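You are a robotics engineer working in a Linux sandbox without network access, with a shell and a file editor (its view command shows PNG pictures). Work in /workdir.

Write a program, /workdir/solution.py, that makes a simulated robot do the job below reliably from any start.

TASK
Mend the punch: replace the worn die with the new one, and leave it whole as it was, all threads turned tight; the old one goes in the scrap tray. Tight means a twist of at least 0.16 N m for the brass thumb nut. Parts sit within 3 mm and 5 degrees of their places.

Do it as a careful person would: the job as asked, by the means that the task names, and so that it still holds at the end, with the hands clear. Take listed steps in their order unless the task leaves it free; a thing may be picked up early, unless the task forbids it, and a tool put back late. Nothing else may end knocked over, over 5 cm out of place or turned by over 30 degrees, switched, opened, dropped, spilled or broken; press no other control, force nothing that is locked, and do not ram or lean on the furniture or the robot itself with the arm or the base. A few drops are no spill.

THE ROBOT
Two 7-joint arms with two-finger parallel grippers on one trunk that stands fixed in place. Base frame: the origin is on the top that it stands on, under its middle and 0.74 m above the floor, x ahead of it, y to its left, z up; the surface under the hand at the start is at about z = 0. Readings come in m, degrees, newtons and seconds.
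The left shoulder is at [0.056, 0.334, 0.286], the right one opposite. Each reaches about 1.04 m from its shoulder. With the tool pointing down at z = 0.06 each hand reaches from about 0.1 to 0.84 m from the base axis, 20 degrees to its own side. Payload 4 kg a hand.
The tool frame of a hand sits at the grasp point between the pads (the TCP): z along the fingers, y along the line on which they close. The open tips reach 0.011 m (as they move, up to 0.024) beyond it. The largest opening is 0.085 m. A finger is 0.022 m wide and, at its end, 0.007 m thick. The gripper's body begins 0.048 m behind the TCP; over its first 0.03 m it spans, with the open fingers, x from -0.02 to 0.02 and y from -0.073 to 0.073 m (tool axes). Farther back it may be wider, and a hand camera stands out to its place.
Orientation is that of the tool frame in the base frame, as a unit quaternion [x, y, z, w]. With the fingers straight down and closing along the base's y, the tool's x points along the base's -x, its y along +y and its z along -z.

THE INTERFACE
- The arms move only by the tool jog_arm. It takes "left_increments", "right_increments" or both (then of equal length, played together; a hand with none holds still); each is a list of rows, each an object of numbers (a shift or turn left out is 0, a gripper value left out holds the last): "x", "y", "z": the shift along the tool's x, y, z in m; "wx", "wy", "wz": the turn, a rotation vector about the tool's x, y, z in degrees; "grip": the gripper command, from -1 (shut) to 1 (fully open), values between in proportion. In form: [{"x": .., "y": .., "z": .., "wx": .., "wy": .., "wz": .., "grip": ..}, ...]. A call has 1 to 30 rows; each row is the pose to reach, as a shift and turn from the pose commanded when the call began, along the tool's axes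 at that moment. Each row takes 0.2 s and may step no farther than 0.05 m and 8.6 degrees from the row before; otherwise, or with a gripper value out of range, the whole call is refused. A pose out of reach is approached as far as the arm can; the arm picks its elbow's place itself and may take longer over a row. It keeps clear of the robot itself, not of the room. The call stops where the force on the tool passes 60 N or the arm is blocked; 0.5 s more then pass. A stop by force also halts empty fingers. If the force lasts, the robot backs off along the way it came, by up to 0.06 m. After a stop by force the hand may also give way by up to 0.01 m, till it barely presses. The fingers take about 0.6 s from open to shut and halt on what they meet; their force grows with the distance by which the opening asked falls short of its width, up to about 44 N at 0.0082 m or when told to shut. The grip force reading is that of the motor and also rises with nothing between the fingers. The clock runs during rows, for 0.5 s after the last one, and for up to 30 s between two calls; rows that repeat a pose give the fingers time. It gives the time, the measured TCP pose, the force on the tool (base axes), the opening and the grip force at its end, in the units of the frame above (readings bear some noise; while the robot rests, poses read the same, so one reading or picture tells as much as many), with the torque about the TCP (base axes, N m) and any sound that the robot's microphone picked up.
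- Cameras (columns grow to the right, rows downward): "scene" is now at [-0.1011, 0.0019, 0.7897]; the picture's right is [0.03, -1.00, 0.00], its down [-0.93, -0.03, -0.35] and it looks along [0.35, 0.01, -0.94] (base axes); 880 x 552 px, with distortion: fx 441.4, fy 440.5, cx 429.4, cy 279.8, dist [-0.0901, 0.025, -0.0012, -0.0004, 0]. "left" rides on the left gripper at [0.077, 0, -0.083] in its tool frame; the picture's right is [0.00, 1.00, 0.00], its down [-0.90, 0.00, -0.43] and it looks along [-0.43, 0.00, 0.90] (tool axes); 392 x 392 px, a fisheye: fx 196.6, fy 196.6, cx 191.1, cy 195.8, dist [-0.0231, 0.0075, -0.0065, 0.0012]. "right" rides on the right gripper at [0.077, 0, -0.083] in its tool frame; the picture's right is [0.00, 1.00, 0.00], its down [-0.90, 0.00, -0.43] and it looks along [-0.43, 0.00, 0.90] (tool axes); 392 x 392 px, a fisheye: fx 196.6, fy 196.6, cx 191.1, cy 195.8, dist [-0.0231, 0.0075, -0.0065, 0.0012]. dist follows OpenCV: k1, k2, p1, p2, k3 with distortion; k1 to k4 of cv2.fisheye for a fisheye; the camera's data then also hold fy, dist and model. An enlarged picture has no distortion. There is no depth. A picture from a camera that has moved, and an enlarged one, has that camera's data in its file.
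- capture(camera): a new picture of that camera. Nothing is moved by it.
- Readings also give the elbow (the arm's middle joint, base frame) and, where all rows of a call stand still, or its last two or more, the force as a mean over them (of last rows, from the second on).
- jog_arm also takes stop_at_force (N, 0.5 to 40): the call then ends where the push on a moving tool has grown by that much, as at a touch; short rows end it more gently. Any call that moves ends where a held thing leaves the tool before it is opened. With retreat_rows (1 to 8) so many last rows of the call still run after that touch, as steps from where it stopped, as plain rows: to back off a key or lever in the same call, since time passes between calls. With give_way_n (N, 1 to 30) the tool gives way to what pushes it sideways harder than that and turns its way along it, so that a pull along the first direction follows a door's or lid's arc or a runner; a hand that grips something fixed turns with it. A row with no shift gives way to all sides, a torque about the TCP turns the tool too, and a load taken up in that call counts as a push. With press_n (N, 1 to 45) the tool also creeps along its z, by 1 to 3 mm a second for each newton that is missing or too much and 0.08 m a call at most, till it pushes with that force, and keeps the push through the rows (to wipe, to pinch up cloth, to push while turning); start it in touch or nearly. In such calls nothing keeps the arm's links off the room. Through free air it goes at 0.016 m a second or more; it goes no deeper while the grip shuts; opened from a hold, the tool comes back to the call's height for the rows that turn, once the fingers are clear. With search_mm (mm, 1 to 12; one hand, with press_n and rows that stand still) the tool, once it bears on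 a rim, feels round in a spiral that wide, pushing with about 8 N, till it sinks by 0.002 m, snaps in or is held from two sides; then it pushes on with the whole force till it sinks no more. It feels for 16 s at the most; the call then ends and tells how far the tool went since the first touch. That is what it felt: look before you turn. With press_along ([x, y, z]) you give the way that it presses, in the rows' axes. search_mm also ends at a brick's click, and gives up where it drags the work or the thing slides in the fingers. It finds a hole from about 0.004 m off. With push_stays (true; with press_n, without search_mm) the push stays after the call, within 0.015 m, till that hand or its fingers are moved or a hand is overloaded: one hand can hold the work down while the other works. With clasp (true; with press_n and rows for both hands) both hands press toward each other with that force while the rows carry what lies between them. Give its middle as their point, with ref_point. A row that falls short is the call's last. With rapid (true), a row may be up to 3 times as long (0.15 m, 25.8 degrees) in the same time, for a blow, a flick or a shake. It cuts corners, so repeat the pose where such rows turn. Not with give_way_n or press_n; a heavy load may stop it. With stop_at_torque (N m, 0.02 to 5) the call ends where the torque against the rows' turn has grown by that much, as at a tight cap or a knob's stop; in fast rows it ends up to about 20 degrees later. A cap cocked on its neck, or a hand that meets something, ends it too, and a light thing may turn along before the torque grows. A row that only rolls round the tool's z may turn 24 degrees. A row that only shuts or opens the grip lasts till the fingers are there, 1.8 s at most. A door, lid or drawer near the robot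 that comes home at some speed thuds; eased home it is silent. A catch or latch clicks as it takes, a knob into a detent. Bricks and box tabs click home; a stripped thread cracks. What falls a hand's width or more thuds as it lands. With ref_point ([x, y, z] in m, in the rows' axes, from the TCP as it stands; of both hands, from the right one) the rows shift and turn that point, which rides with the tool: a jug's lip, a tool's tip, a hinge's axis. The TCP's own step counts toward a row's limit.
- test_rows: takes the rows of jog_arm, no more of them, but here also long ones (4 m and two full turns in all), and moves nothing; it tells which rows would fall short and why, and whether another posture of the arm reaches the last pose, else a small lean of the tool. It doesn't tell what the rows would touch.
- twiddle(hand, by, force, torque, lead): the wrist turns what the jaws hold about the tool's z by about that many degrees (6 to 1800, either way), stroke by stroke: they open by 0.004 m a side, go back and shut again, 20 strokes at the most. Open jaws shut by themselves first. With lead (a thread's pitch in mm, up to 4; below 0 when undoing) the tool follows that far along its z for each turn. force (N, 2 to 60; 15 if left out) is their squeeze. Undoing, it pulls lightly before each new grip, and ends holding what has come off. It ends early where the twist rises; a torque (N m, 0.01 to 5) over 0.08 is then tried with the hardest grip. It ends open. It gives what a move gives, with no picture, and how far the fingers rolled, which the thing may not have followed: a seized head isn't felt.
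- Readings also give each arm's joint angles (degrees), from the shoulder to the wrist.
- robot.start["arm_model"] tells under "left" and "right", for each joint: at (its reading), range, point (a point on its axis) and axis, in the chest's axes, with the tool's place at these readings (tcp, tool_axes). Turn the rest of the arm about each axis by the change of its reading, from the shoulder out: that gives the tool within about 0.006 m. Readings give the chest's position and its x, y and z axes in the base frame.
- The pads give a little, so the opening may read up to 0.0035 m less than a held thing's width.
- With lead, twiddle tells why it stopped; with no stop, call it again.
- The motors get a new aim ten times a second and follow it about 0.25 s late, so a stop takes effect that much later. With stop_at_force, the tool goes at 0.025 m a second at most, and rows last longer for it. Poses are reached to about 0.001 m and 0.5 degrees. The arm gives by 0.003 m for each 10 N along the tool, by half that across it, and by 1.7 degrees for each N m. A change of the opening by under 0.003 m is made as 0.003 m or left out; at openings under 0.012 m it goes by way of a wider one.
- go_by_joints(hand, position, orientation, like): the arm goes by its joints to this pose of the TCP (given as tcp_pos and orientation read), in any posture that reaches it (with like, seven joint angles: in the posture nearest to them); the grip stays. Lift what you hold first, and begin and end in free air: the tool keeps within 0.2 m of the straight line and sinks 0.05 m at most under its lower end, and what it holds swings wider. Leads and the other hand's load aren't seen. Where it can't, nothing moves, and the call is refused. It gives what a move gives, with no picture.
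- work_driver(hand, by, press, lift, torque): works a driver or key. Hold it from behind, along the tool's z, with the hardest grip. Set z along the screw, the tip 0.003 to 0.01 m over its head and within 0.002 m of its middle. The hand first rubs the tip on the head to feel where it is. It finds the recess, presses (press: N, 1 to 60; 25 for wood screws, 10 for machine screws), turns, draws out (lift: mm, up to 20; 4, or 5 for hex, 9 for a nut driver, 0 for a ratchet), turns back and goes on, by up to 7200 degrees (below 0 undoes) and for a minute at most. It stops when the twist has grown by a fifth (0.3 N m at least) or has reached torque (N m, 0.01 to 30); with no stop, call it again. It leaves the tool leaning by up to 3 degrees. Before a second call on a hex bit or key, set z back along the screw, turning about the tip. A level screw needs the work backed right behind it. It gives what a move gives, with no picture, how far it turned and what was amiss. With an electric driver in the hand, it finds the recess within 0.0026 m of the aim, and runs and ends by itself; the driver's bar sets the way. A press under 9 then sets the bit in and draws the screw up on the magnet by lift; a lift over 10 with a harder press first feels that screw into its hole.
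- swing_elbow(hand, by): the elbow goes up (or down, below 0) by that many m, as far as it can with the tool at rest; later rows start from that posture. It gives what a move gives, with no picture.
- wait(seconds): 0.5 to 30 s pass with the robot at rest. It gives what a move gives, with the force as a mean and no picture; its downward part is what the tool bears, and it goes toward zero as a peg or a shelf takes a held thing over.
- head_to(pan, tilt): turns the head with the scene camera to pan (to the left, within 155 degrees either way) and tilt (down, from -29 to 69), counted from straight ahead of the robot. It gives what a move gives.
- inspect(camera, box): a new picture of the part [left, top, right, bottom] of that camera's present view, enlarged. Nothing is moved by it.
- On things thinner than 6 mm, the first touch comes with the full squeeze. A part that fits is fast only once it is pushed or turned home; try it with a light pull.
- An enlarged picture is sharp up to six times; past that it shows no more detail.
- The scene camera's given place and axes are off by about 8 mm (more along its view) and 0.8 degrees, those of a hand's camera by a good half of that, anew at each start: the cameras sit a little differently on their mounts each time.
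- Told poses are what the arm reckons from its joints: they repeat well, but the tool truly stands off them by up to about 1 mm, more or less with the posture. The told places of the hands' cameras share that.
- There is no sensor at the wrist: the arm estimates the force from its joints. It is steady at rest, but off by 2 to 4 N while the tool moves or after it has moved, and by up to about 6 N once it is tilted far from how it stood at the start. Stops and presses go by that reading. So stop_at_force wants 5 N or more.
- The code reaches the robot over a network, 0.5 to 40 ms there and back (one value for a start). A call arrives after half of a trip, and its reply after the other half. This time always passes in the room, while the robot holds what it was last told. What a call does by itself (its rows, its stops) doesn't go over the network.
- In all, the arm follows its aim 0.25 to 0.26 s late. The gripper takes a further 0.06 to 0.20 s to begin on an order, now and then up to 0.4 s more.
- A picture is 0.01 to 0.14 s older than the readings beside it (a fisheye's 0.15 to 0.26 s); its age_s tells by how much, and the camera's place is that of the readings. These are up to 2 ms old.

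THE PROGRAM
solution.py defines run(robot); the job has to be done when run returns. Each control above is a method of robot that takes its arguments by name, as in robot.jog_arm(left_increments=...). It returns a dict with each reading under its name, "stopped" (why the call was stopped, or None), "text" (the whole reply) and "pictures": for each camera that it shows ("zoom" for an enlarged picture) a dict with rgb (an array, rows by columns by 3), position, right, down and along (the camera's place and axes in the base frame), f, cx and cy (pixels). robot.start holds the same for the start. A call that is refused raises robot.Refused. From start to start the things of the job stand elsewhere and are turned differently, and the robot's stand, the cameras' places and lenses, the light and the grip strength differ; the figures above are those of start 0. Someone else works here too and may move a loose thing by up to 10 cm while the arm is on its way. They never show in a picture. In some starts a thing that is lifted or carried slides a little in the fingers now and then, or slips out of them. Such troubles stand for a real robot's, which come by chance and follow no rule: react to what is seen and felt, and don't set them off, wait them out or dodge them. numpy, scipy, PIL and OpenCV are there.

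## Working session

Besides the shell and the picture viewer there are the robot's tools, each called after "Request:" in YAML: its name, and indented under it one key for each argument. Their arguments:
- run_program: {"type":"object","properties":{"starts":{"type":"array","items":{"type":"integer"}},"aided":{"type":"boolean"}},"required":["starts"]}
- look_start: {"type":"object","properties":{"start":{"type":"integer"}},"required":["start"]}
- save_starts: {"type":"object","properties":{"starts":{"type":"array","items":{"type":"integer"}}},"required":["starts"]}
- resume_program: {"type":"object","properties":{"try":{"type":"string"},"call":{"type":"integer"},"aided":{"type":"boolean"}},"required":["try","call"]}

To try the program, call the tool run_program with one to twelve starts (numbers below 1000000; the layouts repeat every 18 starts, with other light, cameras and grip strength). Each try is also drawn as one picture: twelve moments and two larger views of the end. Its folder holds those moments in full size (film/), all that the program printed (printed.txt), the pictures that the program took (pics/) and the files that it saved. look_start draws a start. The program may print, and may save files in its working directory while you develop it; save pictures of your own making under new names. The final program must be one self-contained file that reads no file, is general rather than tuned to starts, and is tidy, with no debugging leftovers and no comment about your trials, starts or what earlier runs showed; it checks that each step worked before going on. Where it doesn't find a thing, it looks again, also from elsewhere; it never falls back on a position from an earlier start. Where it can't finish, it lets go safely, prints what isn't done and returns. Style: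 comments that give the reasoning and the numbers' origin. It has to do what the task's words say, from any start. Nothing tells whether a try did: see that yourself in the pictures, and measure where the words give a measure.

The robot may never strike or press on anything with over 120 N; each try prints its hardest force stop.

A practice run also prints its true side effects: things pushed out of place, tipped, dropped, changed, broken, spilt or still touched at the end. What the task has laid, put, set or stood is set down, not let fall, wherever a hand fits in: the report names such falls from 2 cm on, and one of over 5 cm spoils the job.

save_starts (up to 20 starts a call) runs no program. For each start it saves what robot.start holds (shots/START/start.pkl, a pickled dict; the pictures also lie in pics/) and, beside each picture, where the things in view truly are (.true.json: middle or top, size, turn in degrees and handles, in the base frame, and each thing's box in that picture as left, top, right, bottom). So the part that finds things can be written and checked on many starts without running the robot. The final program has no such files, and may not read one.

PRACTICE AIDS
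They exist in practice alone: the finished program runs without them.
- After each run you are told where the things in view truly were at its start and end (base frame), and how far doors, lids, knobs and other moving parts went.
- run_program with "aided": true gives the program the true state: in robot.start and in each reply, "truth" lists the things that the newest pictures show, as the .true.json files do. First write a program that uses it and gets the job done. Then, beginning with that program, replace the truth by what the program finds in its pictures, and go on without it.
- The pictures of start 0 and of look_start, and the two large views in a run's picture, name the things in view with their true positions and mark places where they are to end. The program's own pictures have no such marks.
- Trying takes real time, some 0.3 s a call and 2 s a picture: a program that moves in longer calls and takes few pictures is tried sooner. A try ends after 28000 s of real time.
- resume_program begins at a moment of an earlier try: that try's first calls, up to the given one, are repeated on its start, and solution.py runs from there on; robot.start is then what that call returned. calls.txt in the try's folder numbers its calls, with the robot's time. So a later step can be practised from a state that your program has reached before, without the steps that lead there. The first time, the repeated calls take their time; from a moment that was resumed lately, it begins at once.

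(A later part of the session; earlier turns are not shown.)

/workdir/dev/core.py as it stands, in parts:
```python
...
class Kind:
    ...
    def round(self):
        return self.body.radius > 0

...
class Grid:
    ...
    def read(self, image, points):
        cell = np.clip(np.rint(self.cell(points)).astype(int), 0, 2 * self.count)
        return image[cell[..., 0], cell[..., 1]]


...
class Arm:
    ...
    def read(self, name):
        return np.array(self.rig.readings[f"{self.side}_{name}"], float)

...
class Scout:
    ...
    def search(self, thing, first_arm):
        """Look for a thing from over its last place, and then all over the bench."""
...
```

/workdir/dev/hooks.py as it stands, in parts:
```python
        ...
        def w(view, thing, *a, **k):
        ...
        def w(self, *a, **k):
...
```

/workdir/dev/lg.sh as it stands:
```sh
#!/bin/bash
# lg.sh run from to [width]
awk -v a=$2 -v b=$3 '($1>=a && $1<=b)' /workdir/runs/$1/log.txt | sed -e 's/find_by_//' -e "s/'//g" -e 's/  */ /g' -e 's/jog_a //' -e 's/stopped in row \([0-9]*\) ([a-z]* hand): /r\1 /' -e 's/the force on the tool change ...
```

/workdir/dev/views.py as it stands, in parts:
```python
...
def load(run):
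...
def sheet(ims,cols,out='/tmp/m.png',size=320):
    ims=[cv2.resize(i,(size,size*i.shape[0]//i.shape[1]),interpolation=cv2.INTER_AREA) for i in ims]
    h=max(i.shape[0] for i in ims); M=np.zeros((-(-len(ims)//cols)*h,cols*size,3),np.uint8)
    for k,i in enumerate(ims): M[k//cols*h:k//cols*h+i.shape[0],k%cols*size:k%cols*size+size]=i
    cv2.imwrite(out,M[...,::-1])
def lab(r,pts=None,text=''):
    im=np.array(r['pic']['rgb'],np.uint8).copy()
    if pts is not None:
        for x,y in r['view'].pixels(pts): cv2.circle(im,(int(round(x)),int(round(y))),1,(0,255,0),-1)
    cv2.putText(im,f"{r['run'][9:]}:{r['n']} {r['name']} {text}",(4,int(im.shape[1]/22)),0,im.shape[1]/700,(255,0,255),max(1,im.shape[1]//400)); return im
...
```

```bash
cd /workdir; cat dev/exam2.py dev/stage.py dev/hooks.py dev/s.sh dev/ev.sh; cat /tmp/ex.log | tail; ls /tmp/ex_019*
```

```text
"""joint fits of all recorded examinations -> /tmp/ex_<run>.pkl"""
import sys; sys.path.insert(0,'/workdir/dev')
from exam import *
for run in sys.argv[1:]:
    out=[]
    for g in groups(run):
        if len(g)<2: continue
        views=[];starts=[]
        for r in g:
            f=[s for sc,s in find_fallen(r['view'],r['thing'],*r['args']) if sc>.45][:5]
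            if f: views.append(r['view']); starts+=[s.posed(s.middle+a*unit(s.middle-r['view'].eye)) for s in f for a in np.linspace(-.012,.012,5)]
        if len(views)<2: continue
        sc,s=best_first(refine(views,s,ANYHOW) for s in starts)[0]
        T=[t for r in g for t in r['pic']['truth'] if t['name']==TN[g[0]['kind']]]
        t=min(T,key=lambda t:np.linalg.norm(t['centre']-s.middle)) if T else dict(centre=np.ones(3),tilt=0)
        out.append(dict(run=run,ns=[r['n'] for r in g],kind=g[0]['kind'],score=sc,pose=(s.foot,s.yaw,s.tilt,s.roll),d=np.linalg.norm(t['centre']-s.middle),tip=(s.tipped,t['tilt']),nv=len(views)))
    pickle.dump(out,open(f'/tmp/ex_{run}.pkl','wb'))


def _stage(P, S):
    """practice only: let go of a part in mid-carry, to exercise the recovery"""
    travel = Pilot.travel
    st = {}

    def t(self, arm, goal):
        if 'rng' not in st:
            st['rng'] = np.random.default_rng(int(np.asarray(self.rig.robot.start['pictures']['scene']['rgb'], int).sum())); st['done'] = set()
        rng = st['rng']
        if arm.hold and arm.hold.part.name not in st['done'] and len(st['done']) < 5 and rng.random() < 0.4:
            way = self.room.route(arm, arm.pose, goal, arm.opening, arm.hold)
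            if way is not None and len(way) > 5:
                st['done'].add(arm.hold.part.name)
                k = int(rng.integers(1, min(len(way) - 2, 18))); tilt = float(rng.choice([0, 0, 25, 45, 55]) if arm.hold.part.kind.round else rng.choice([0, 15]))
                poses = list(way[:k]); last = way[k - 1]; n = int(abs(tilt) / 7) + 1
                end = last + np.array([0, 0, 0.012 * (tilt > 0), 0, tilt])
                if not np.isfinite(self.room.cost(arm, end[None], hand_balls(0.06), arm.hold.part))[0]:
                    end, n = last, 1
                poses += list(np.linspace(last, end, n + 1)[1:])
                poses += [w - last + end for w in way[k:k + 2]]
                rows = arm.rows(poses); rows[-2]['grip'] = grip_value(arm.hold.grip.width + 0.02)
                arm.parked = False
                print('STAGED', arm.hold.part.name, 'tilt', end[4] - last[4], end[:3].round(2))
                arm.jog(rows); self.rig.call('wait', seconds=0.5); arm.forget_aim(); arm.set_grip(0.06)
                arm.line(np.r_[arm.pose[:4], last[4]]); arm.set_grip(0); arm.check_hold()
        return travel(self, arm, goal)
    Pilot.travel = t


# ---- dev hooks
def _hook():
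    import sys, pickle, time, traceback, functools
    G = globals()
    np.set_printoptions(precision=4, suppress=True, linewidth=250)
    log = open('log.txt', 'w', buffering=1)
    S = dict(n=0, t=0.0, truth=None, depth=0, pic=0)
    KN = {id(v): k for k, v in G.items() if isinstance(v, Kind)}
    TN = dict(NUT='brass thumb nut', SPRING='red urethane spring', NEW_DIE='new die', WORN_DIE='worn die', STRIPPER='yellow stripper plate',
              HOLDER='punch holder plate', TRAY='red scrap tray')
    rec = open('views.pkl', 'wb')

    def P(*a):
        print('%4d %6.1f ' % (S['n'], S['t']) + ' ' * S['depth'], *a, file=log)

    def tprint(*a, **k):
        if 'file' in k:
            return _print(*a, **k)
        P('PRINT', *a)
        if a[0].startswith('Stopped'): _print('%d:' % S['n'], *a)
    import builtins
    _print = builtins.print
    G['print'] = tprint
    call = Rig.call

    def logged(self, control, **k):
        r = call(self, control, **k)
        S['n'] += 1; S['t'] = r.get('time_s', S['t'])
        if r.get('pictures'):
            S['truth'] = r.get('truth'); S['pic'] = S['n']
            for p in r['pictures'].values():
                p['n'] = S['n']; p['truth'] = r.get('truth')
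        side = k.get('hand') or ('left' if 'left_increments' in k else 'right' if 'right_increments' in k else None)
        if side:
            a = self.arms[side == 'right']; rows = k.get(side + '_increments', ())
            opt = {x: y for x, y in k.items() if 'incr' not in x and x != 'hand'}
            P('.', control[:5], side[0], len(rows), opt or '', 'p', a.told_pose[:3], 'y%.1f l%.1f' % tuple(a.told_pose[3:]), 'w%.4f' % a.opening,
              'F', a.read('force').round(1), 'Tz%.2f' % a.read('torque')[2], 'J' + ','.join('%.0f' % j for j in a.read('joint angles')),
              ('STOP ' + str(r['stopped'])[:110]) if r['stopped'] else '', 'REACH' + r['text'].split('out of reach')[1].split('\n')[0][38:200] if 'out of reach' in r['text'] else '',
              ' | '.join(l for l in r['text'].split('\n') if 'sound' in l.lower() or 'heard' in l.lower()), ' | '.join(l for l in r['text'].split('\n') if not l.startswith(('left_', 'right_', 'time', 'chest', 'head'))) if control == 'twiddle' or 'search_mm' in k else '')
        return r
    Rig.call = logged

    def miss(thing, truth):
        name = TN.get(KN.get(id(thing.kind)))
        c = [t for t in truth or () if t.get('name') == name and 'centre' in t]
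        if not c:
            return ''
        cl = thing.foot + cloud(thing.kind) @ thing.axes.T; mid = (cl.min(0) + cl.max(0)) / 2
        t = min(c, key=lambda t: np.linalg.norm(t['centre'] - mid))
        return 'miss mm %s top %.1f tilt %.0f/%s' % ((1000 * (mid[:2] - t['centre'][:2])).round(1), 1000 * (cl[:, 2].max() - t['foot_top_z'][1]), thing.tipped, t.get('tilt')) + \
            ('' if thing.kind.round else ' yaw %.1f' % wrap(thing.yaw - t['yaw'], 90))

    def seeing(name):
        f = G[name]

        @functools.wraps(f)
        def w(view, thing, *a, **k):
            r = f(view, thing, *a, **k)
            kn = KN.get(id(thing.kind))
            pickle.dump(dict(f=name, pic=view.picture, spheres=view.spheres, eye=view.eye, axes=view.axes, grey=view.grey,
                             kind=kn, name=thing.name, foot=thing.foot, yaw=thing.yaw, tilt=thing.tilt, roll=thing.roll, args=a), rec); rec.flush()
            rs = r if isinstance(r, list) else [r]
            P('SEE', name, 'pic', view.picture.get('n'), thing.name, 'scores', ['%.2f' % x[0] for x in rs[:3]],
              *(('at', rs[0][1].foot, 'moved mm', (1000 * (rs[0][1].foot - thing.foot)).round(1), 'dyaw %.1f' % (rs[0][1].yaw - thing.yaw), miss(rs[0][1], view.picture.get('truth')))
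                if rs and rs[0][1] is not None else ('NONE; guess', miss(thing, view.picture.get('truth')))))
            return r
        G[name] = w
    for name in ('find_by_edges', 'find_in_hand', 'find_by_colour', 'find_fallen'):
        seeing(name)

    def step(cls, name):
        f = getattr(cls, name)

        def w(self, *a, **k):
            P('>', name, *[x.name if isinstance(x, Thing) else x.side if isinstance(x, Arm) else '' for x in a]); S['depth'] += 1
            try:
                r = f(self, *a, **k)
                if isinstance(r, Leg):
                    P('LEG', r.grip.arm.side, r.grip.lean, 'w', r.grip.width, 'top', r.grip.top(r.put[4]).round(1), 'pick', r.pick, 'put', r.put, 'onto', r.onto and r.onto.name)
                if name == 'calibrate':
                    P('MOUNT', a[0].mount, [miss(m, S['truth']) for m in a[1]])
                if name == 'examine':
                    P('EXAMINED', *((r.middle, 'ypr %.0f %.0f %.0f' % (r.yaw, r.tilt, r.roll), miss(r, S['truth'])) if r else ('no', miss(a[2], S['truth']))))
                if name == 'survey':
                    P('ROOM', [(t.name, t.foot.round(3).tolist(), round(float(t.yaw), 1)) for t in self.room.things])
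                return r
            except Exception as e:
                P('! %s in %s: %s' % (type(e).__name__, name, e)); raise
            finally:
                S['depth'] -= 1
        setattr(cls, name, w)
    for name in ('survey calibrate search examine move choose_leg drag take fit set_down find_again unscrew screw_on').split():
        for cls in (Job, Scout, Planner, Pilot):
            if hasattr(cls, name):
                step(cls, name)
    if '_stage' in G:
        _stage(P, S)
    real = G['run']

    def run(robot):
        t = time.process_time()
        for p in robot.start['pictures'].values():
            p['n'] = 0; p['truth'] = robot.start.get('truth')
        tape = open('tape.pkl', 'wb')
        pickle.dump(robot.start, tape)

        class Taped:
            start, Refused = robot.start, robot.Refused

            def __getattr__(self, name):
                def f(**k):
                    try:
                        r = getattr(robot, name)(**k)
                    except robot.Refused as e:
                        P('REFUSED', name, str(e)[:200]); pickle.dump((name, k, str(e)), tape); raise
                    pickle.dump((name, k, r), tape); tape.flush()
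                    if name == 'test_rows' and 'fall short' in r['text']:
                        P('TEST', len(list(k.values())[0]), r['text'][:260].replace('\n', ' '))
                    return r
                return f
        try:
            real(Taped())
        except Exception:
            P(traceback.format_exc()); _print(traceback.format_exc()[-600:])
        _print('END sim %.0f calls %d cpu %.0f' % (S['t'], S['n'], time.process_time() - t))
    return run


_real_run = run


def run(robot):
    globals()['run'] = _real_run
    _hook()(robot)
#!/bin/bash
# short log: s.sh run from to [width]
/workdir/dev/lg.sh $1 $2 $3 400 | grep -v "> " | sed -e 's/Tz[-0-9.]* //' -e 's/^ \([0-9]*\) [0-9.]* /\1 /' -e 's/{stop_at_force: \([0-9]*\)}/saf\1/' -e 's/ moved mm \[[^]]*\] dyaw [-0-9.]*//' -e 's/\([0-9]\.[0-9][0-9][0-9]\)[0-9]/\1/g' -e 's/\[ /[/g' -e 's/ J[-0-9, ]* / /' | cut -c1-${4:-170}
#!/bin/bash
# events of a run: ev.sh run [from to]
awk -v a=${2:-0} -v b=${3:-9999} '($1>=a && $1<=b)' /workdir/runs/$1/log.txt | awk '/PRINT/{on=1} /> move/{on=0} on' | grep "PRINT\|EXAMINED\|LEG\|> drag\|REFUSED" | sed -e 's/  */ /g' -e 's/^ \([0-9]*\) [0-9.]* /\1 /' -e 's/PRINT //; s/; trying again//; s/\[ /[/g; s/ \]/]/g' -e 's/\(0\.[0-9][0-9][0-9]\)[0-9]/\1/g' -e 's/\([1-9][0-9]*\)\.[0-9]*\([] ]\)/\1\2/g' -e 's/EXAMINED/EX/; s/miss mm //; s/onto //' | cut -c1-150
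/tmp/ex_019_start37.pkl
/tmp/ex_019_start38.pkl
```

```bash
cd /workdir; dev/ev.sh 019_start41 230 400; dev/s.sh 019_start41 250 350 190 | grep -v "^[0-9]* \. jog" | head -70
```

```text
236 STAGED worn die tilt 55 [0.33 -0.31 0.09]
241 the worn die is not in the fingers
255 EX [0.329 -0.407 0.01] ypr 158 0 0 
256 LEG right 0 w 0.031 top [0. 0. 1] pick [0.329 -0.407 0.032 45 0.] put [0.387 -0.455 0.037 22 0.] scrap tray
286 the tray is not where it was
286 LEG right 0 w 0.031 top [0. 0. 1] pick None put [0.287 -0.641 0.037 -60 0.] scrap tray
289 the tray is not where it was
289 LEG right 0 w 0.031 top [0. 0. 1] pick None put [-0.014 -0.649 0.037 -132 0.] scrap tray
292 the tray is not where it was
292 LEG right 0 w 0.031 top [0.2 0. 1] pick None put [-0.132 -0.435 0.037 -154 -10] scrap tray
296 the tray is not where it was
296 LEG right 0 w 0.031 top [0.3 0. 1] pick None put [0.014 -0.496 0.036 -101 -17] scrap tray
300 the tray is not where it was
300 LEG right 0 w 0.031 top [0. 0. 1] pick None put [-0.108 -0.681 0.037 -453 0.] scrap tray
303 the tray is not where it was
303 LEG right 0 w 0.031 top [0. 0. 1] pick None put [-0.338 -0.533 0.037 -520 0.] scrap tray
306 the tray is not where it was
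306 there is no way to carry the worn die
307 LEG right 0 w 0.031 top [0. 0. 1] pick None put [0.146 -0.09 0.032 60 0.] None
315 LEG right 0 w 0.031 top [0. 0. 1] pick [0.143 -0.089 0.032 60 0.] put [-0.328 -0.293 0.037 -614 0.] scrap tray
322 the fingers met something at the worn die
330 EX no [-0.5 -0.2] top 3 tilt 1/180
332 EX no [4 50] top 68 tilt 77/180
334 EX no [-9 75] top 42 tilt 103/180
349 EX [0.144 -0.088 0.01] ypr 173 0 0 [0.3 0.2] top 0.0 tilt 0/180
349 REFUSED jog_arm row 1 steps farther than a row can; nothing moved
349 Stopped: row 1 steps farther than a row can; nothing moved.
349 Not done: worn die to the scrap tray; new die to the punch; stripper plate to the punch; left spring to the punch; right spring to the punch; hold
349 REFUSED jog_arm row 1 steps farther than a row can; nothing moved
349 The right hand could not be drawn back.
250 . l 13 p [0.328 -0.409 0.159] y250.2 l24.6 w0.047 F [0.3 1.3 -1.5] 
252 SEE find_fallen pic 252 worn die scores [0.97, 0.95, 0.89] at [0.328 -0.405 -0.005] 
253 . l 15 p [0.328 -0.408 0.159] y-30.0 l25.2 w0.047 F [0.5 -0.2 -0.9] 
255 SEE find_fallen pic 255 worn die scores [0.97, 0.97, 0.90] at [0.329 -0.407 -0.000] 
255 EXAMINED [0.329 -0.407 0.01 ] ypr 158 0 0 
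256 . l 15 p [0.249 0.001 0.249] y-59.7 l-0.2 w0.047 F [-0.3 -0.9 -1.6] 
256 LEG right 0 w 0.031 top [0. 0. 1.] pick [0.329 -0.407 0.032 45. 0. ] put [0.387 -0.455 0.037 22. 0. ] onto scrap tray
257 . r 22 p [0.35 -0.193 0.22 ] y-80.2 l0.1 w0.085 F [1.5 -1.7 0. ] 
260 . r 13 p [0.306 -0.251 0.187] y-20.1 l0.0 w0.085 F [0.5 -0.8 -2.5] 
262 SEE edges pic 262 right nut scores [0.91] at [0.361 -0.266 0. ] 
263 . r 15 p [0.367 -0.236 0.071] y260.2 l-0.2 w0.085 F [1.2 -1.4 -1.9] 
265 SEE edges pic 265 right nut scores [0.91, 0.28, 0.28] at [0.366 -0.268 0. ] 
266 . r 19 p [0.333 -0.275 0.072 ] y10.0 l-0.0 w0.085 F [0. -0.3 -1.5] 
268 SEE edges pic 268 right nut scores [0.93, 0.35, 0.29] at [0.361 -0.271 0. ] 
269 . r 19 p [0.377 -0.297 0.071] y119.8 l0.2 w0.085 F [0.1 -1.9 -1.6] 
270 . swing r 0 {by: 0.3} p [0.377 -0.297 0.072] y119.8 l0.2 w0.085 F [0.2 -1.6 -0.2] REACHw 1 
272 SEE edges pic 272 right nut scores [0.94, 0.30, 0.29] at [0.362 -0.271 0. ] 
273 . r 7 p [0.377 -0.297 0.186] y120.1 l-0.2 w0.085 F [2.1 0.4 -1.5] 
275 SEE edges pic 275 right nut scores [0.80, 0.32, 0.23] at [0.362 -0.272 0. ] 
275 MOUNT [0.001 -0.003 0.000 0.000 0.011 0.002] []
276 . r 1 p [0.377 -0.297 0.186] y120.1 l-0.2 w0.047 F [2.1 0.2 -1.5] 
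277 . r 14 p [0.329 -0.407 0.083] y45.2 l0.2 w0.047 F [1. -0.3 1.4] 
279 SEE edges pic 279 worn die scores [0.86, 0.44, 0.44] at [0.327 -0.407 0. ] 
280 . r 2 p [0.327 -0.407 0.061] y44.9 l-0.1 w0.047 F [1. -1.5 -2. ] 
281 . r 6 saf10 p [0.328 -0.407 0.032] y44.9 l-0.1 w0.047 F [1.5 0.5 -0.1] 
282 . r 1 p [0.328 -0.407 0.033] y44.9 l-0.2 w0.036 F [0.4 -0.5 -1.3] 
283 . r 7 p [0.328 -0.407 0.081] y44.9 l-0.2 w0.036 F [-0.8 -1.7 -4.4] 
284 . r 10 p [0.308 -0.468 0.129] y10.1 l0.1 w0.036 F [0.8 -0.3 -4.1] 
286 SEE colour pic 286 scrap tray scores [1.00] at [0.287 -0.641 0. ] miss mm [-61.7 -94.4] top -97.0 tilt 0/0 yaw 20.0
286 ! Trouble in set_down: the tray is not where it was
286 PRINT the tray is not where it was; trying again
286 LEG right 0 w 0.031 top [0. 0. 1.] pick None put [0.287 -0.641 0.037 -60. 0. ] onto scrap tray
287 . r 18 p [0.246 -0.571 0.129] y-60.0 l-0.3 w0.036 F [-1.1 -1.5 -3.4] 
289 SEE colour pic 289 scrap tray scores [1.00] at [-0.014 -0.649 0. ] miss mm [-202.7 -13.4] top -97.0 tilt 0/0 yaw 3.0
289 ! Trouble in set_down: the tray is not where it was
289 PRINT the tray is not where it was; trying again
289 LEG right 0 w 0.031 top [0. 0. 1.] pick None put [-0.014 -0.649 0.037 -132. 0. ] onto scrap tray
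290 . r 15 p [0.036 -0.588 0.130] y230.1 l-0.1 w0.036 F [2.8 -1.4 -2.7] 
292 SEE colour pic 292 scrap tray scores [1.00] at [-0.128 -0.433 0. ] miss mm [-84.7 121.6] top -97.0 tilt 0/0 yaw -24.0
292 ! Trouble in set_down: the tray is not where it was
292 PRINT the tray is not where it was; trying again
292 LEG right 0 w 0.031 top [0.2 0. 1. ] pick None put [-0.132 -0.435 0.037 -154. -10. ] onto scrap tray
293 . r 21 p [-0.101 -0.508 0.129] y109.8 l-0.1 w0.036 F [2.3 -0.5 -3.6] 
294 . swing r 0 {by: 0.3} p [-0.101 -0.508 0.129] y110.0 l-0.1 w0.036 F [0.7 -0.5 -3.7] REACHw 1 
296 SEE colour pic 296 scrap tray scores [1.00] at [0.011 -0.475 0. ] miss mm [42.3 -20.4] top -97.0 tilt 0/0 yaw -1.0
296 ! Trouble in set_down: the tray is not where it was
296 PRINT the tray is not where it was; trying again
296 LEG right 0 w 0.031 top [0.3 0. 1. ] pick None put [0.014 -0.496 0.036 -101. -17. ] onto scrap tray
297 . r 24 p [0.015 -0.569 0.146] y261.4 l9.3 w0.036 F [0.2 -1.2 -2.4] 
298 . r 23 p [-0.067 -0.461 0.130] y-9.8 l15.1 w0.036 F [1. 0.3 -3.2] 
300 SEE colour pic 300 scrap tray scores [1.00] at [-0.108 -0.681 0. ] miss mm [-56.7 -131.4] top -118.0 tilt 0/15 yaw 22.0
300 ! Trouble in set_down: the tray is not where it was
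300 PRINT the tray is not where it was; trying again
300 LEG right 0 w 0.031 top [0. 0. 1.] pick None put [-0.108 -0.681 0.037 -453. 0. ] onto scrap tray
301 . r 27 p [-0.095 -0.602 0.130] y260.2 l-0.1 w0.036 F [0.1 -0.2 -2.8] 
303 SEE colour pic 303 scrap tray scores [1.00] at [-0.338 -0.533 0. ] miss mm [-156.7 81.6] top -97.0 tilt 0/0 yaw 15.0
303 ! Trouble in set_down: the tray is not where it was
303 PRINT the tray is not where it was; trying again
303 LEG right 0 w 0.031 top [0. 0. 1.] pick None put [-0.338 -0.533 0.037 -520. 0. ] onto scrap tray
304 . r 17 p [-0.263 -0.506 0.129] y200.1 l-0.1 w0.036 F [1. -1.2 -1.8] 
306 SEE colour pic 306 scrap tray scores [1.00] at [-0.328 -0.293 0. ] miss mm [-10.7 143.6] top -97.0 tilt 0/0 yaw -19.0
306 ! Trouble in set_down: the tray is not where it was
306 PRINT the tray is not where it was; trying again
306 ! NoWay in choose_leg: there is no way to carry the worn die
306 PRINT there is no way to carry the worn die; trying again
307 . r 16 p [-0.263 -0.456 0.129] y199.8 l0.1 w0.036 F [-0.3 -0.3 -3.5] 
307 LEG right 0 w 0.031 top [0. 0. 1.] pick None put [0.146 -0.09 0.032 60. 0. ] onto None
308 . r 30 p [0.295 -0.599 0.152] y-54.5 l-0.1 w0.036 F [-0.7 -2.1 -3.3] 
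309 . r 29 p [0.146 -0.090 0.070] y59.7 l-0.0 w0.036 F [0.2 -1.2 -3.1] 
310 . r 16 saf8 p [0.145 -0.091 0.035 ] y59.7 l0.2 w0.037 F [1. -2.8 1.6] STOP r12 touch 
```

```bash
cd /workdir; cat dev/views.py dev/state.py dev/replay.py; ls runs/019_start41
```

```text
import sys,pickle,glob
sys.path.insert(0,'/workdir/dev')
import core
from core import *
np.set_printoptions(precision=4,suppress=True,linewidth=200)
def load(run):
    f=open(f'/workdir/runs/{run}/views.pkl','rb')
    while True:
        try: r=pickle.load(f)
        except EOFError: return
        v=View(r['pic'],r['spheres']); v.eye,v.axes,v.grey=r['eye'],r['axes'],r['grey']
        r['view']=v; r['n']=r['pic'].get('n'); r['run']=run
        r['thing']=Thing(r['name'],getattr(core,r['kind']),r['foot'],r['yaw'],r.get('tilt',0),r.get('roll',0)) if r['kind'] and hasattr(core,r['kind']) else None
        yield r
def sheet(ims,cols,out='/tmp/m.png',size=320):
    ims=[cv2.resize(i,(size,size*i.shape[0]//i.shape[1]),interpolation=cv2.INTER_AREA) for i in ims]
    h=max(i.shape[0] for i in ims); M=np.zeros((-(-len(ims)//cols)*h,cols*size,3),np.uint8)
    for k,i in enumerate(ims): M[k//cols*h:k//cols*h+i.shape[0],k%cols*size:k%cols*size+size]=i
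    cv2.imwrite(out,M[...,::-1])
def lab(r,pts=None,text=''):
    im=np.array(r['pic']['rgb'],np.uint8).copy()
    if pts is not None:
        for x,y in r['view'].pixels(pts): cv2.circle(im,(int(round(x)),int(round(y))),1,(0,255,0),-1)
    cv2.putText(im,f"{r['run'][9:]}:{r['n']} {r['name']} {text}",(4,int(im.shape[1]/22)),0,im.shape[1]/700,(255,0,255),max(1,im.shape[1]//400)); return im
if __name__=='__main__':
    ns=set(map(int,sys.argv[3:])); ims={}
    for r in load(sys.argv[1]):
        if r['n'] in ns: ims[r['n']]=lab(r)
    sheet(list(ims.values()),min(len(ims),1300//int(sys.argv[2])),size=int(sys.argv[2]))
"""rebuild the room of a run at call n from its log"""
import sys,re
sys.path.insert(0,'/workdir/dev')
from views import *
import mock
def state(run,n):
    m=mock.Mock(int(run.split('start')[1])%18); job=Job(m); room=job.room
    lines=[l for l in open(f'/workdir/runs/{run}/log.txt') if l[:4].strip().isdigit() and int(l[:4])<=n]
    R=eval(next(l for l in lines if ' ROOM ' in l).split('ROOM')[1])
    K={nm:k for nm,k,u in STACK}|{'punch':BASE,'leaflet':LEAFLET,'scrap tray':TRAY,'new die':NEW_DIE,'rest':REST}
    T={nm:room.note(Thing(nm,K[nm],np.array(f),y)) for nm,f,y in R if nm in K}
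    room.base,room.rest,room.tray=T['punch'],T['rest'],T['scrap tray']
    room.seats={T[nm]:replace(T[nm]) for nm,k,u in STACK}; room.seats[T['new die']]=room.seats[T['worn die']]
    scene=[r for r in load(run) if r['pic']['rgb'].shape[1]==880 and r['n']<=n][-1]['view']; room.chart(scene,room.base)
    after=False; main=None
    for l in lines:
        after|=' ROOM ' in l
        if '> calibrate' in l and not main: main=job.rig.arms['right' in l]
        g=re.search(r'find_by_\w+ pic \d+ (.*) scores .* at \[(.*?)\].*dyaw (\S+)',l)
        if g and after and g[1] in T: T[g[1]].foot=np.array(g[2].split(),float)
        g=re.search(r'> choose_leg (\w+ \w+)',l)
        if g: cur=g[1]
        g=re.search(r'LEG.*put \[(.*?)\]',l)
        if g and 'plate' in cur: T[cur].yaw=float(g[1].split()[3])
        g=re.search(r'\. \w+ ([lr]) .* p \[(.*?)\] y(\S+) l(\S+) w(\S+)',l)
        if g:
            h='left' if g[1]=='l' else 'right'; p=np.r_[np.array(g[2].split(),float),float(g[3]),float(g[4])]; m.f[h]=(p[:3],tool_axes(p)); m.w[h]=float(g[5])
    job.rig.call('wait',seconds=1)
    for a in job.rig.arms: a.forget_aim(); a.parked=a is not main
    job.planner=Planner(job.pilot,main)
    return job,T,scene
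def show(job,out='/tmp/m.png',marks=()):
    room=job.room; g=room.grid; P=g.points()
    im=np.dstack([np.clip(room.room_around/0.06,0,1)*150+(room.room_around>0)*100]*3).astype(np.uint8); im[room.to_clutter==0]=(0,0,120)
    for t in room.things:
        if t.kind is not WALL: im[np.abs(t.beside(t.kind.body,P))<0.002]=(0,200,0)
    for p in marks: c=g.cell(p).astype(int); im[c[0],c[1]]=(255,0,0)
    c=g.cell(room.base.foot).astype(int); im=im[max(c[0]-110,0):c[0]+170,max(c[1]-220,0):c[1]+220]
    cv2.imwrite(out,cv2.resize(im[::-1,::-1],None,fx=2,fy=2,interpolation=cv2.INTER_NEAREST))
import sys,collections
sys.path.insert(0,'/workdir/dev')
from views import *
TN = dict(NUT='brass thumb nut', SPRING='red urethane spring', NEW_DIE='new die', WORN_DIE='worn die', STRIPPER='yellow stripper plate', HOLDER='punch holder plate', TRAY='red scrap tray')
def miss(kn,thing,truth):
    c=[t for t in truth or () if t.get('name')==TN.get(kn) and 'centre' in t]
    if not c: return np.full(3,np.nan)
    cl=thing.foot+cloud(thing.kind)@thing.axes.T; mid=(cl.min(0)+cl.max(0))/2
    t=min(c,key=lambda t:np.linalg.norm(t['centre']-mid))
    return 1000*np.r_[mid[:2]-t['centre'][:2],cl[:,2].max()-t['foot_top_z'][1]]
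if __name__=='__main__':
    R=collections.defaultdict(list)
    for run in sys.argv[1:]:
        for r in load(run):
            if r['f'] not in('find_by_edges','find_in_hand') or r['thing'] is None: continue
            a=[x for x in r['args'] if np.isscalar(x)][:1]
            out=find_by_edges(r['view'],r['thing'],*a) if r['f']=='find_by_edges' else [find_in_hand(r['view'],r['thing'])]
            s=out[0][0] if out else 0
            m=miss(r['kind'],out[0][1],r['pic'].get('truth')) if out else np.full(3,np.nan)
            far=[x[0] for x in out if apart(x[1].foot,out[0][1].foot)>0.004]
            R[r['f'],r['kind']].append((s,np.hypot(*m[:2]),m[2],far[0] if far else 0,f"{run[9:]}:{r['n']}"))
    for k,v in sorted(R.items()):
        print(k,len(v),'low',[(round(x[0],2),x[4]) for x in sorted(v)[:3]],'med %.2f'%np.median([x[0] for x in v]),'2nd %.2f'%max(x[3] for x in v))
        print('     xy',[(round(x[1],1),x[4]) for x in sorted(v,key=lambda x:-np.nan_to_num(x[1]))[:4]],'z',np.nanmin([x[2] for x in v]).round(1),np.nanmax([x[2] for x in v]).round(1))
calls.txt
film
film.png
log.txt
pics
printed.txt
solution.py
tape.pkl
views.pkl
```

```bash
cd /workdir; export OMP_NUM_THREADS=1; python3 - <<'E'
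import sys; sys.path.insert(0,'dev')
from views import *
ims=[]
for r in load('019_start41'):
    if r['n'] in (255,262,279,286,289,330):
        print(r['n'],r['grey'],r['pic']['rgb'].shape); ims.append(lab(r))
f=open('runs/019_start41/tape.pkl','rb'); st=pickle.load(f)
ims.append(np.array(st['pictures']['right']['rgb'],np.uint8))
while True:
    try: n,k,r=pickle.load(f)
    except EOFError: break
    if isinstance(r,dict):
        for c,p in (r.get('pictures') or {}).items():
            if p.get('n')==259: ims.append(np.array(p['rgb'],np.uint8))
sheet(ims[-9:],4)
E
dev/s.sh 019_start41 322 350 230 | tail -22
```

```text
255 [177.2591 184.3782 180.8598] (392, 392, 3)
262 [197.7104 202.2188 193.7372] (392, 392, 3)
279 [197.7104 202.2188 193.7372] (392, 392, 3)
286 [197.7104 202.2188 193.7372] (392, 392, 3)
289 [197.7104 202.2188 193.7372] (392, 392, 3)
330 [197.7104 202.2188 193.7372] (392, 392, 3)
339 . swing r 0 {by: 0.3} p [0.211 -0.099 0.219] y38.7 l18.7 w0.047 F [1.4 -0.8 -1.9] REACHw 1 
340 . r 21 p [-0.101 -0.116 0.220] y20.1 l14.8 w0.047 F [-0.5 -1.3 -2. ] 
341 . swing r 0 {by: 0.3} p [-0.101 -0.116 0.220] y20.0 l14.8 w0.047 F [3.7 1.3 -1.1] REACHw 1 
343 SEE find_fallen pic 343 worn die scores [0.85, 0.78, 0.66] at [0.148 -0.087 -0.004] miss mm [4.4 1.5] top -3.7 tilt 3/180
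345 SEE find_fallen pic 345 worn die scores [0.98, 0.98, 0.85] at [0.146 -0.088 -0.002] miss mm [2.5 0.5] top -1.9 tilt 2/180
346 . r 13 p [0.148 -0.087 0.161] y0.1 l0.2 w0.047 F [-0.5 -1. 0.6] 
348 SEE find_fallen pic 348 worn die scores [0.97, 0.96, 0.88] at [0.143 -0.089 -0.003 ] miss mm [-1.2 -0.6] top -2.3 tilt 3/180
349 . r 24 p [0.214 -0.089 0.165] y67.0 l-1.5 w0.047 F [1.4 -4.9 -1.4] STOP r14 the arm was blocked (hand on the other arm); the commanded pose is now the mea 
349 EXAMINED [0.144 -0.088 0.01 ] ypr 173 0 0 miss mm [0.3 0.2] top 0.0 tilt 0/180
349 TEST 14 right hand would fall short: row 10, 11, 12, 13, 14 (row 10: joint 1 at its end (1 is at the shoulder); short by 0.062 m and 11.0 degrees; another posture of the arm reaches the last pose)
349 TEST 25 right hand would fall short: row 18, 19, 20, 21, 22, 23, 24, 25 (row 18: joint 1 at its end (1 is at the shoulder); short by 0.015 m and 3.0 degrees; another posture of the arm reaches the last pose)
349 TEST 23 right hand would fall short: row 18, 19, 20, 21, 22, 23 (row 18: joint 1 at its end (1 is at the shoulder); short by 0.006 m and 1.0 degrees; another posture of the arm reaches the last pose)
349 REFUSED jog_arm row 1 steps farther than a row can; nothing moved
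349 ! Refused in choose_leg: row 1 steps farther than a row can; nothing moved
349 ! Refused in move: row 1 steps farther than a row can; nothing moved
349 PRINT Stopped: row 1 steps farther than a row can; nothing moved.
349 PRINT Not done: worn die to the scrap tray; new die to the punch; stripper plate to the punch; left spring to the punch; right spring to the punch; holder plate to the punch; left nut to the punch; right nut to the punch
349 TEST 14 right hand would fall short: row 10, 11, 12, 13, 14 (row 10: joint 1 at its end (1 is at the shoulder); short by 0.062 m and 11.0 degrees; another posture of the arm reaches the last pose)
349 TEST 25 right hand would fall short: row 18, 19, 20, 21, 22, 23, 24, 25 (row 18: joint 1 at its end (1 is at the shoulder); short by 0.015 m and 3.0 degrees; another posture of the arm reaches the last pose)
349 TEST 23 right hand would fall short: row 18, 19, 20, 21, 22, 23 (row 18: joint 1 at its end (1 is at the shoulder); short by 0.006 m and 1.0 degrees; another posture of the arm reaches the last pose)
349 REFUSED jog_arm row 1 steps farther than a row can; nothing moved
349 PRINT The right hand could not be drawn back.
```

View /tmp/m.png

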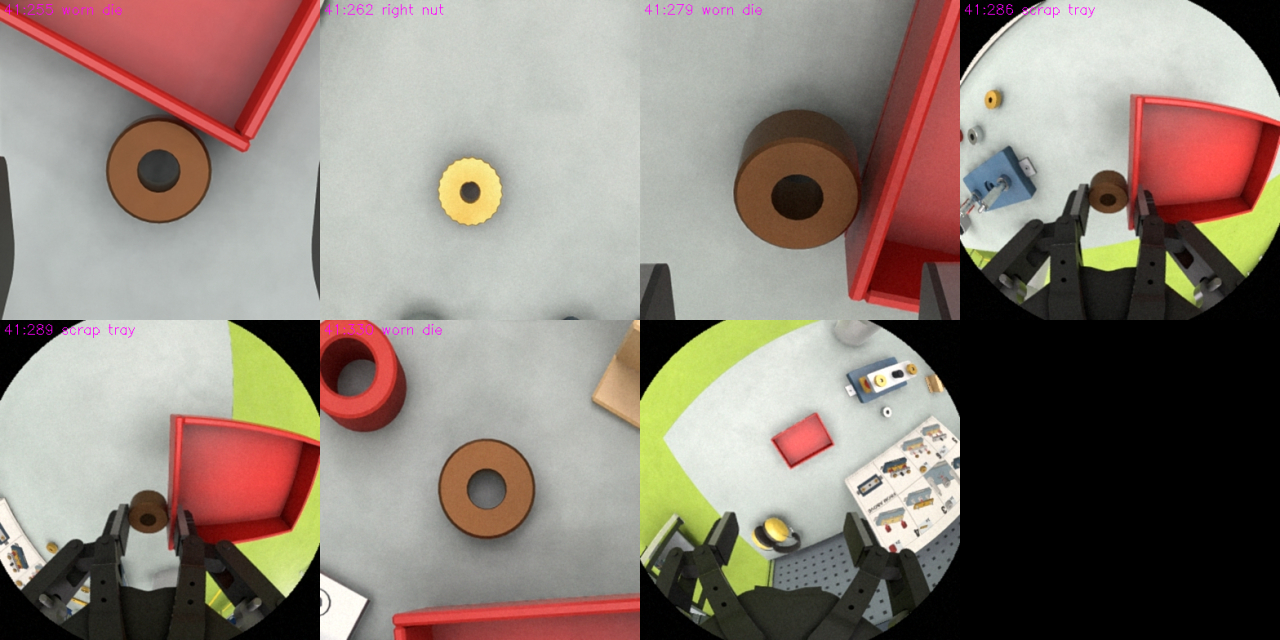

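```bash
cd /workdir; export OMP_NUM_THREADS=1; ls /tmp/ex_019*|wc -l; python3 - <<'E'
import re,glob,collections,numpy as np
D=collections.defaultdict(list)
for f in sorted(glob.glob('runs/01[5-9]_*/log.txt')):
    L=open(f).read().split('\n'); w=None
    for i,l in enumerate(L):
        g=re.search(r'LEG \w+ (\S+) w (\S+)',l)
        if g: w=float(g[2])
        if "'stop_at_force': 10" in l and 'STOP' not in l and w:
            g=re.search(r' w(0\.\d+)',L[i+1])
            if g: D[round(w,4)].append(round(1000*(float(g[1])-w),1))
for k,v in D.items(): print(k,len(v),sorted(v)[:4],sorted(v)[-6:])
import pickle
R=[r for f in glob.glob('/tmp/ex_019*') for r in pickle.load(open(f,'rb'))]
for r in sorted(R,key=lambda r:(r['kind'],r['score'])): print(r['kind'],r['run'][9:],r['ns'][0],'%.2f'%r['score'],'d %.0f'%(1000*r['d']),r['tip'],r['nv'])
E
```

```text
3
0.0293 50 [-0.1, 0.0, 0.0, 0.2] [0.7, 0.7, 0.7, 0.7, 0.8, 2.7]
0.0476 16 [0.3, 0.3, 0.3, 0.4] [0.4, 0.4, 0.4, 0.5, 0.5, 0.5]
0.03 41 [-0.5, -0.1, -0.1, -0.1] [0.1, 0.1, 0.1, 0.1, 0.1, 0.1]
0.044 23 [-0.1, -0.1, -0.1, -0.1] [0.1, 0.1, 0.1, 0.1, 0.1, 0.7]
0.0315 21 [0.4, 0.4, 0.4, 0.5] [0.5, 0.6, 0.6, 0.6, 0.6, 4.5]
0.02 4 [-0.5, -0.5, -0.4, -0.4] [-0.5, -0.5, -0.4, -0.4]
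0.016 3 [0.0, 0.0, 0.0] [0.0, 0.0, 0.0]
0.032 1 [-0.1] [-0.1]
NEW_DIE 36 33 0.81 d 1 (7, 0) 3
NEW_DIE 38 32 0.83 d 0 (3, 0) 3
NEW_DIE 37 31 0.83 d 2 (6, 0) 3
NUT 36 232 0.40 d 169 (96, 90) 3
NUT 36 243 0.44 d 177 (85, 90) 3
NUT 36 184 0.44 d 159 (107, 90) 3
NUT 38 181 0.46 d 119 (108, 0) 3
NUT 38 86 0.60 d 226 (11, 0) 3
NUT 36 251 0.60 d 170 (96, 90) 2
NUT 36 161 0.68 d 2 (179, 180) 3
NUT 36 92 0.74 d 3 (2, 0) 3
NUT 37 90 0.76 d 3 (3, 0) 3
NUT 36 270 0.79 d 2 (90, 90) 3
NUT 36 192 0.80 d 2 (90, 90) 3
NUT 36 294 0.82 d 2 (5, 0) 3
NUT 36 212 0.92 d 3 (90, 90) 3
SPRING 37 384 0.60 d 2 (93, 90) 2
SPRING 37 188 0.82 d 1 (85, 90) 3
SPRING 37 212 0.96 d 1 (1, 180) 3
SPRING 36 335 0.96 d 1 (1, 0) 3
STRIPPER 36 390 0.92 d 1 (0, 0) 3
WORN_DIE 37 267 0.78 d 1 (1, 180) 3
WORN_DIE 36 434 0.81 d 1 (90, 90) 3
WORN_DIE 36 478 0.86 d 2 (4, 0) 3
WORN_DIE 37 291 0.86 d 1 (3, 180) 3
```

```bash
cd /workdir; export OMP_NUM_THREADS=1; dev/ev.sh 019_start37 370 400 | head -8;  dev/ev.sh 019_start40 150 430 | grep -i -A3 "holder\|rest" | head -30; dev/ev.sh 019_start42 100 430 | tail -22 | head -8; python3 - <<'E'
import sys; sys.path.insert(0,'dev')
from views import *
ims=[]
for run in (37,42,49):
    R=[r for r in load(f'019_start{run}') if r['f']=='find_fallen']
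    if run==49: R=[r for r in R if r['kind']=='STRIPPER']; R=[R[1],R[len(R)//3],R[2*len(R)//3],R[-1]]
    ims+=[lab(r) for r in R[-4:]]
sheet(ims,4)
E
```

```text
371 STAGED left spring tilt 0.0 [0.19 0.06 0.14]
376 the left spring is not in the fingers
390 EX [0.228 0.172 0.015] ypr -90 7 -87 [-1 -0.6] top -3 tilt 87/90
390 there is no way to carry the left spring
393 there is no way to carry the left spring
393 > drag left spring
393 no hand gets at the left spring
395 there is no way to carry the left spring
399 there is no way to carry the holder plate
402 there is no way to carry the holder plate
402 > drag holder plate
402 there is no way to carry the holder plate
404 there is no way to carry the holder plate
404 > drag holder plate
404 there is no way to carry the holder plate
406 there is no way to carry the holder plate
406 > drag holder plate
406 there is no way to carry the holder plate
408 there is no way to carry the holder plate
408 > drag holder plate
408 there is no way to carry the holder plate
410 there is no way to carry the holder plate
410 > drag holder plate
410 there is no way to carry the holder plate
412 there is no way to carry the holder plate
412 > drag holder plate
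412 there is no way to carry the holder plate
414 there is no way to carry the holder plate
414 > drag holder plate
414 there is no way to carry the holder plate
416 there is no way to carry the holder plate
416 Stopped: the holder plate could not be moved.
416 Not done: holder plate to the punch; left nut to the punch; right nut to the punch
131 LEG right 0 w 0.029 top [0. 0. 1] pick [0.170 0.177 0.131 345 0.] put [0.2 0.288 0.027 30 0.] None
168 STAGED right spring tilt 0.0 [0.15 0.02 0.14]
173 the right spring is not in the fingers
187 EX [0.139 -0.071 0.016] ypr -25 0 0 [-0.9 -0.6] top 0.0 tilt 0/180
187 LEG right 0 w 0.03 top [0. 0. 1] pick [0.139 -0.071 0.028 90 0.] put [0.254 0.054 0.028 135 0.] None
223 STAGED stripper plate tilt 0.0 [0.22 -0.07 0.07]
228 the stripper plate is not in the fingers
242 EX [0.240 -0.064 0.005] ypr -174 0 0 
```

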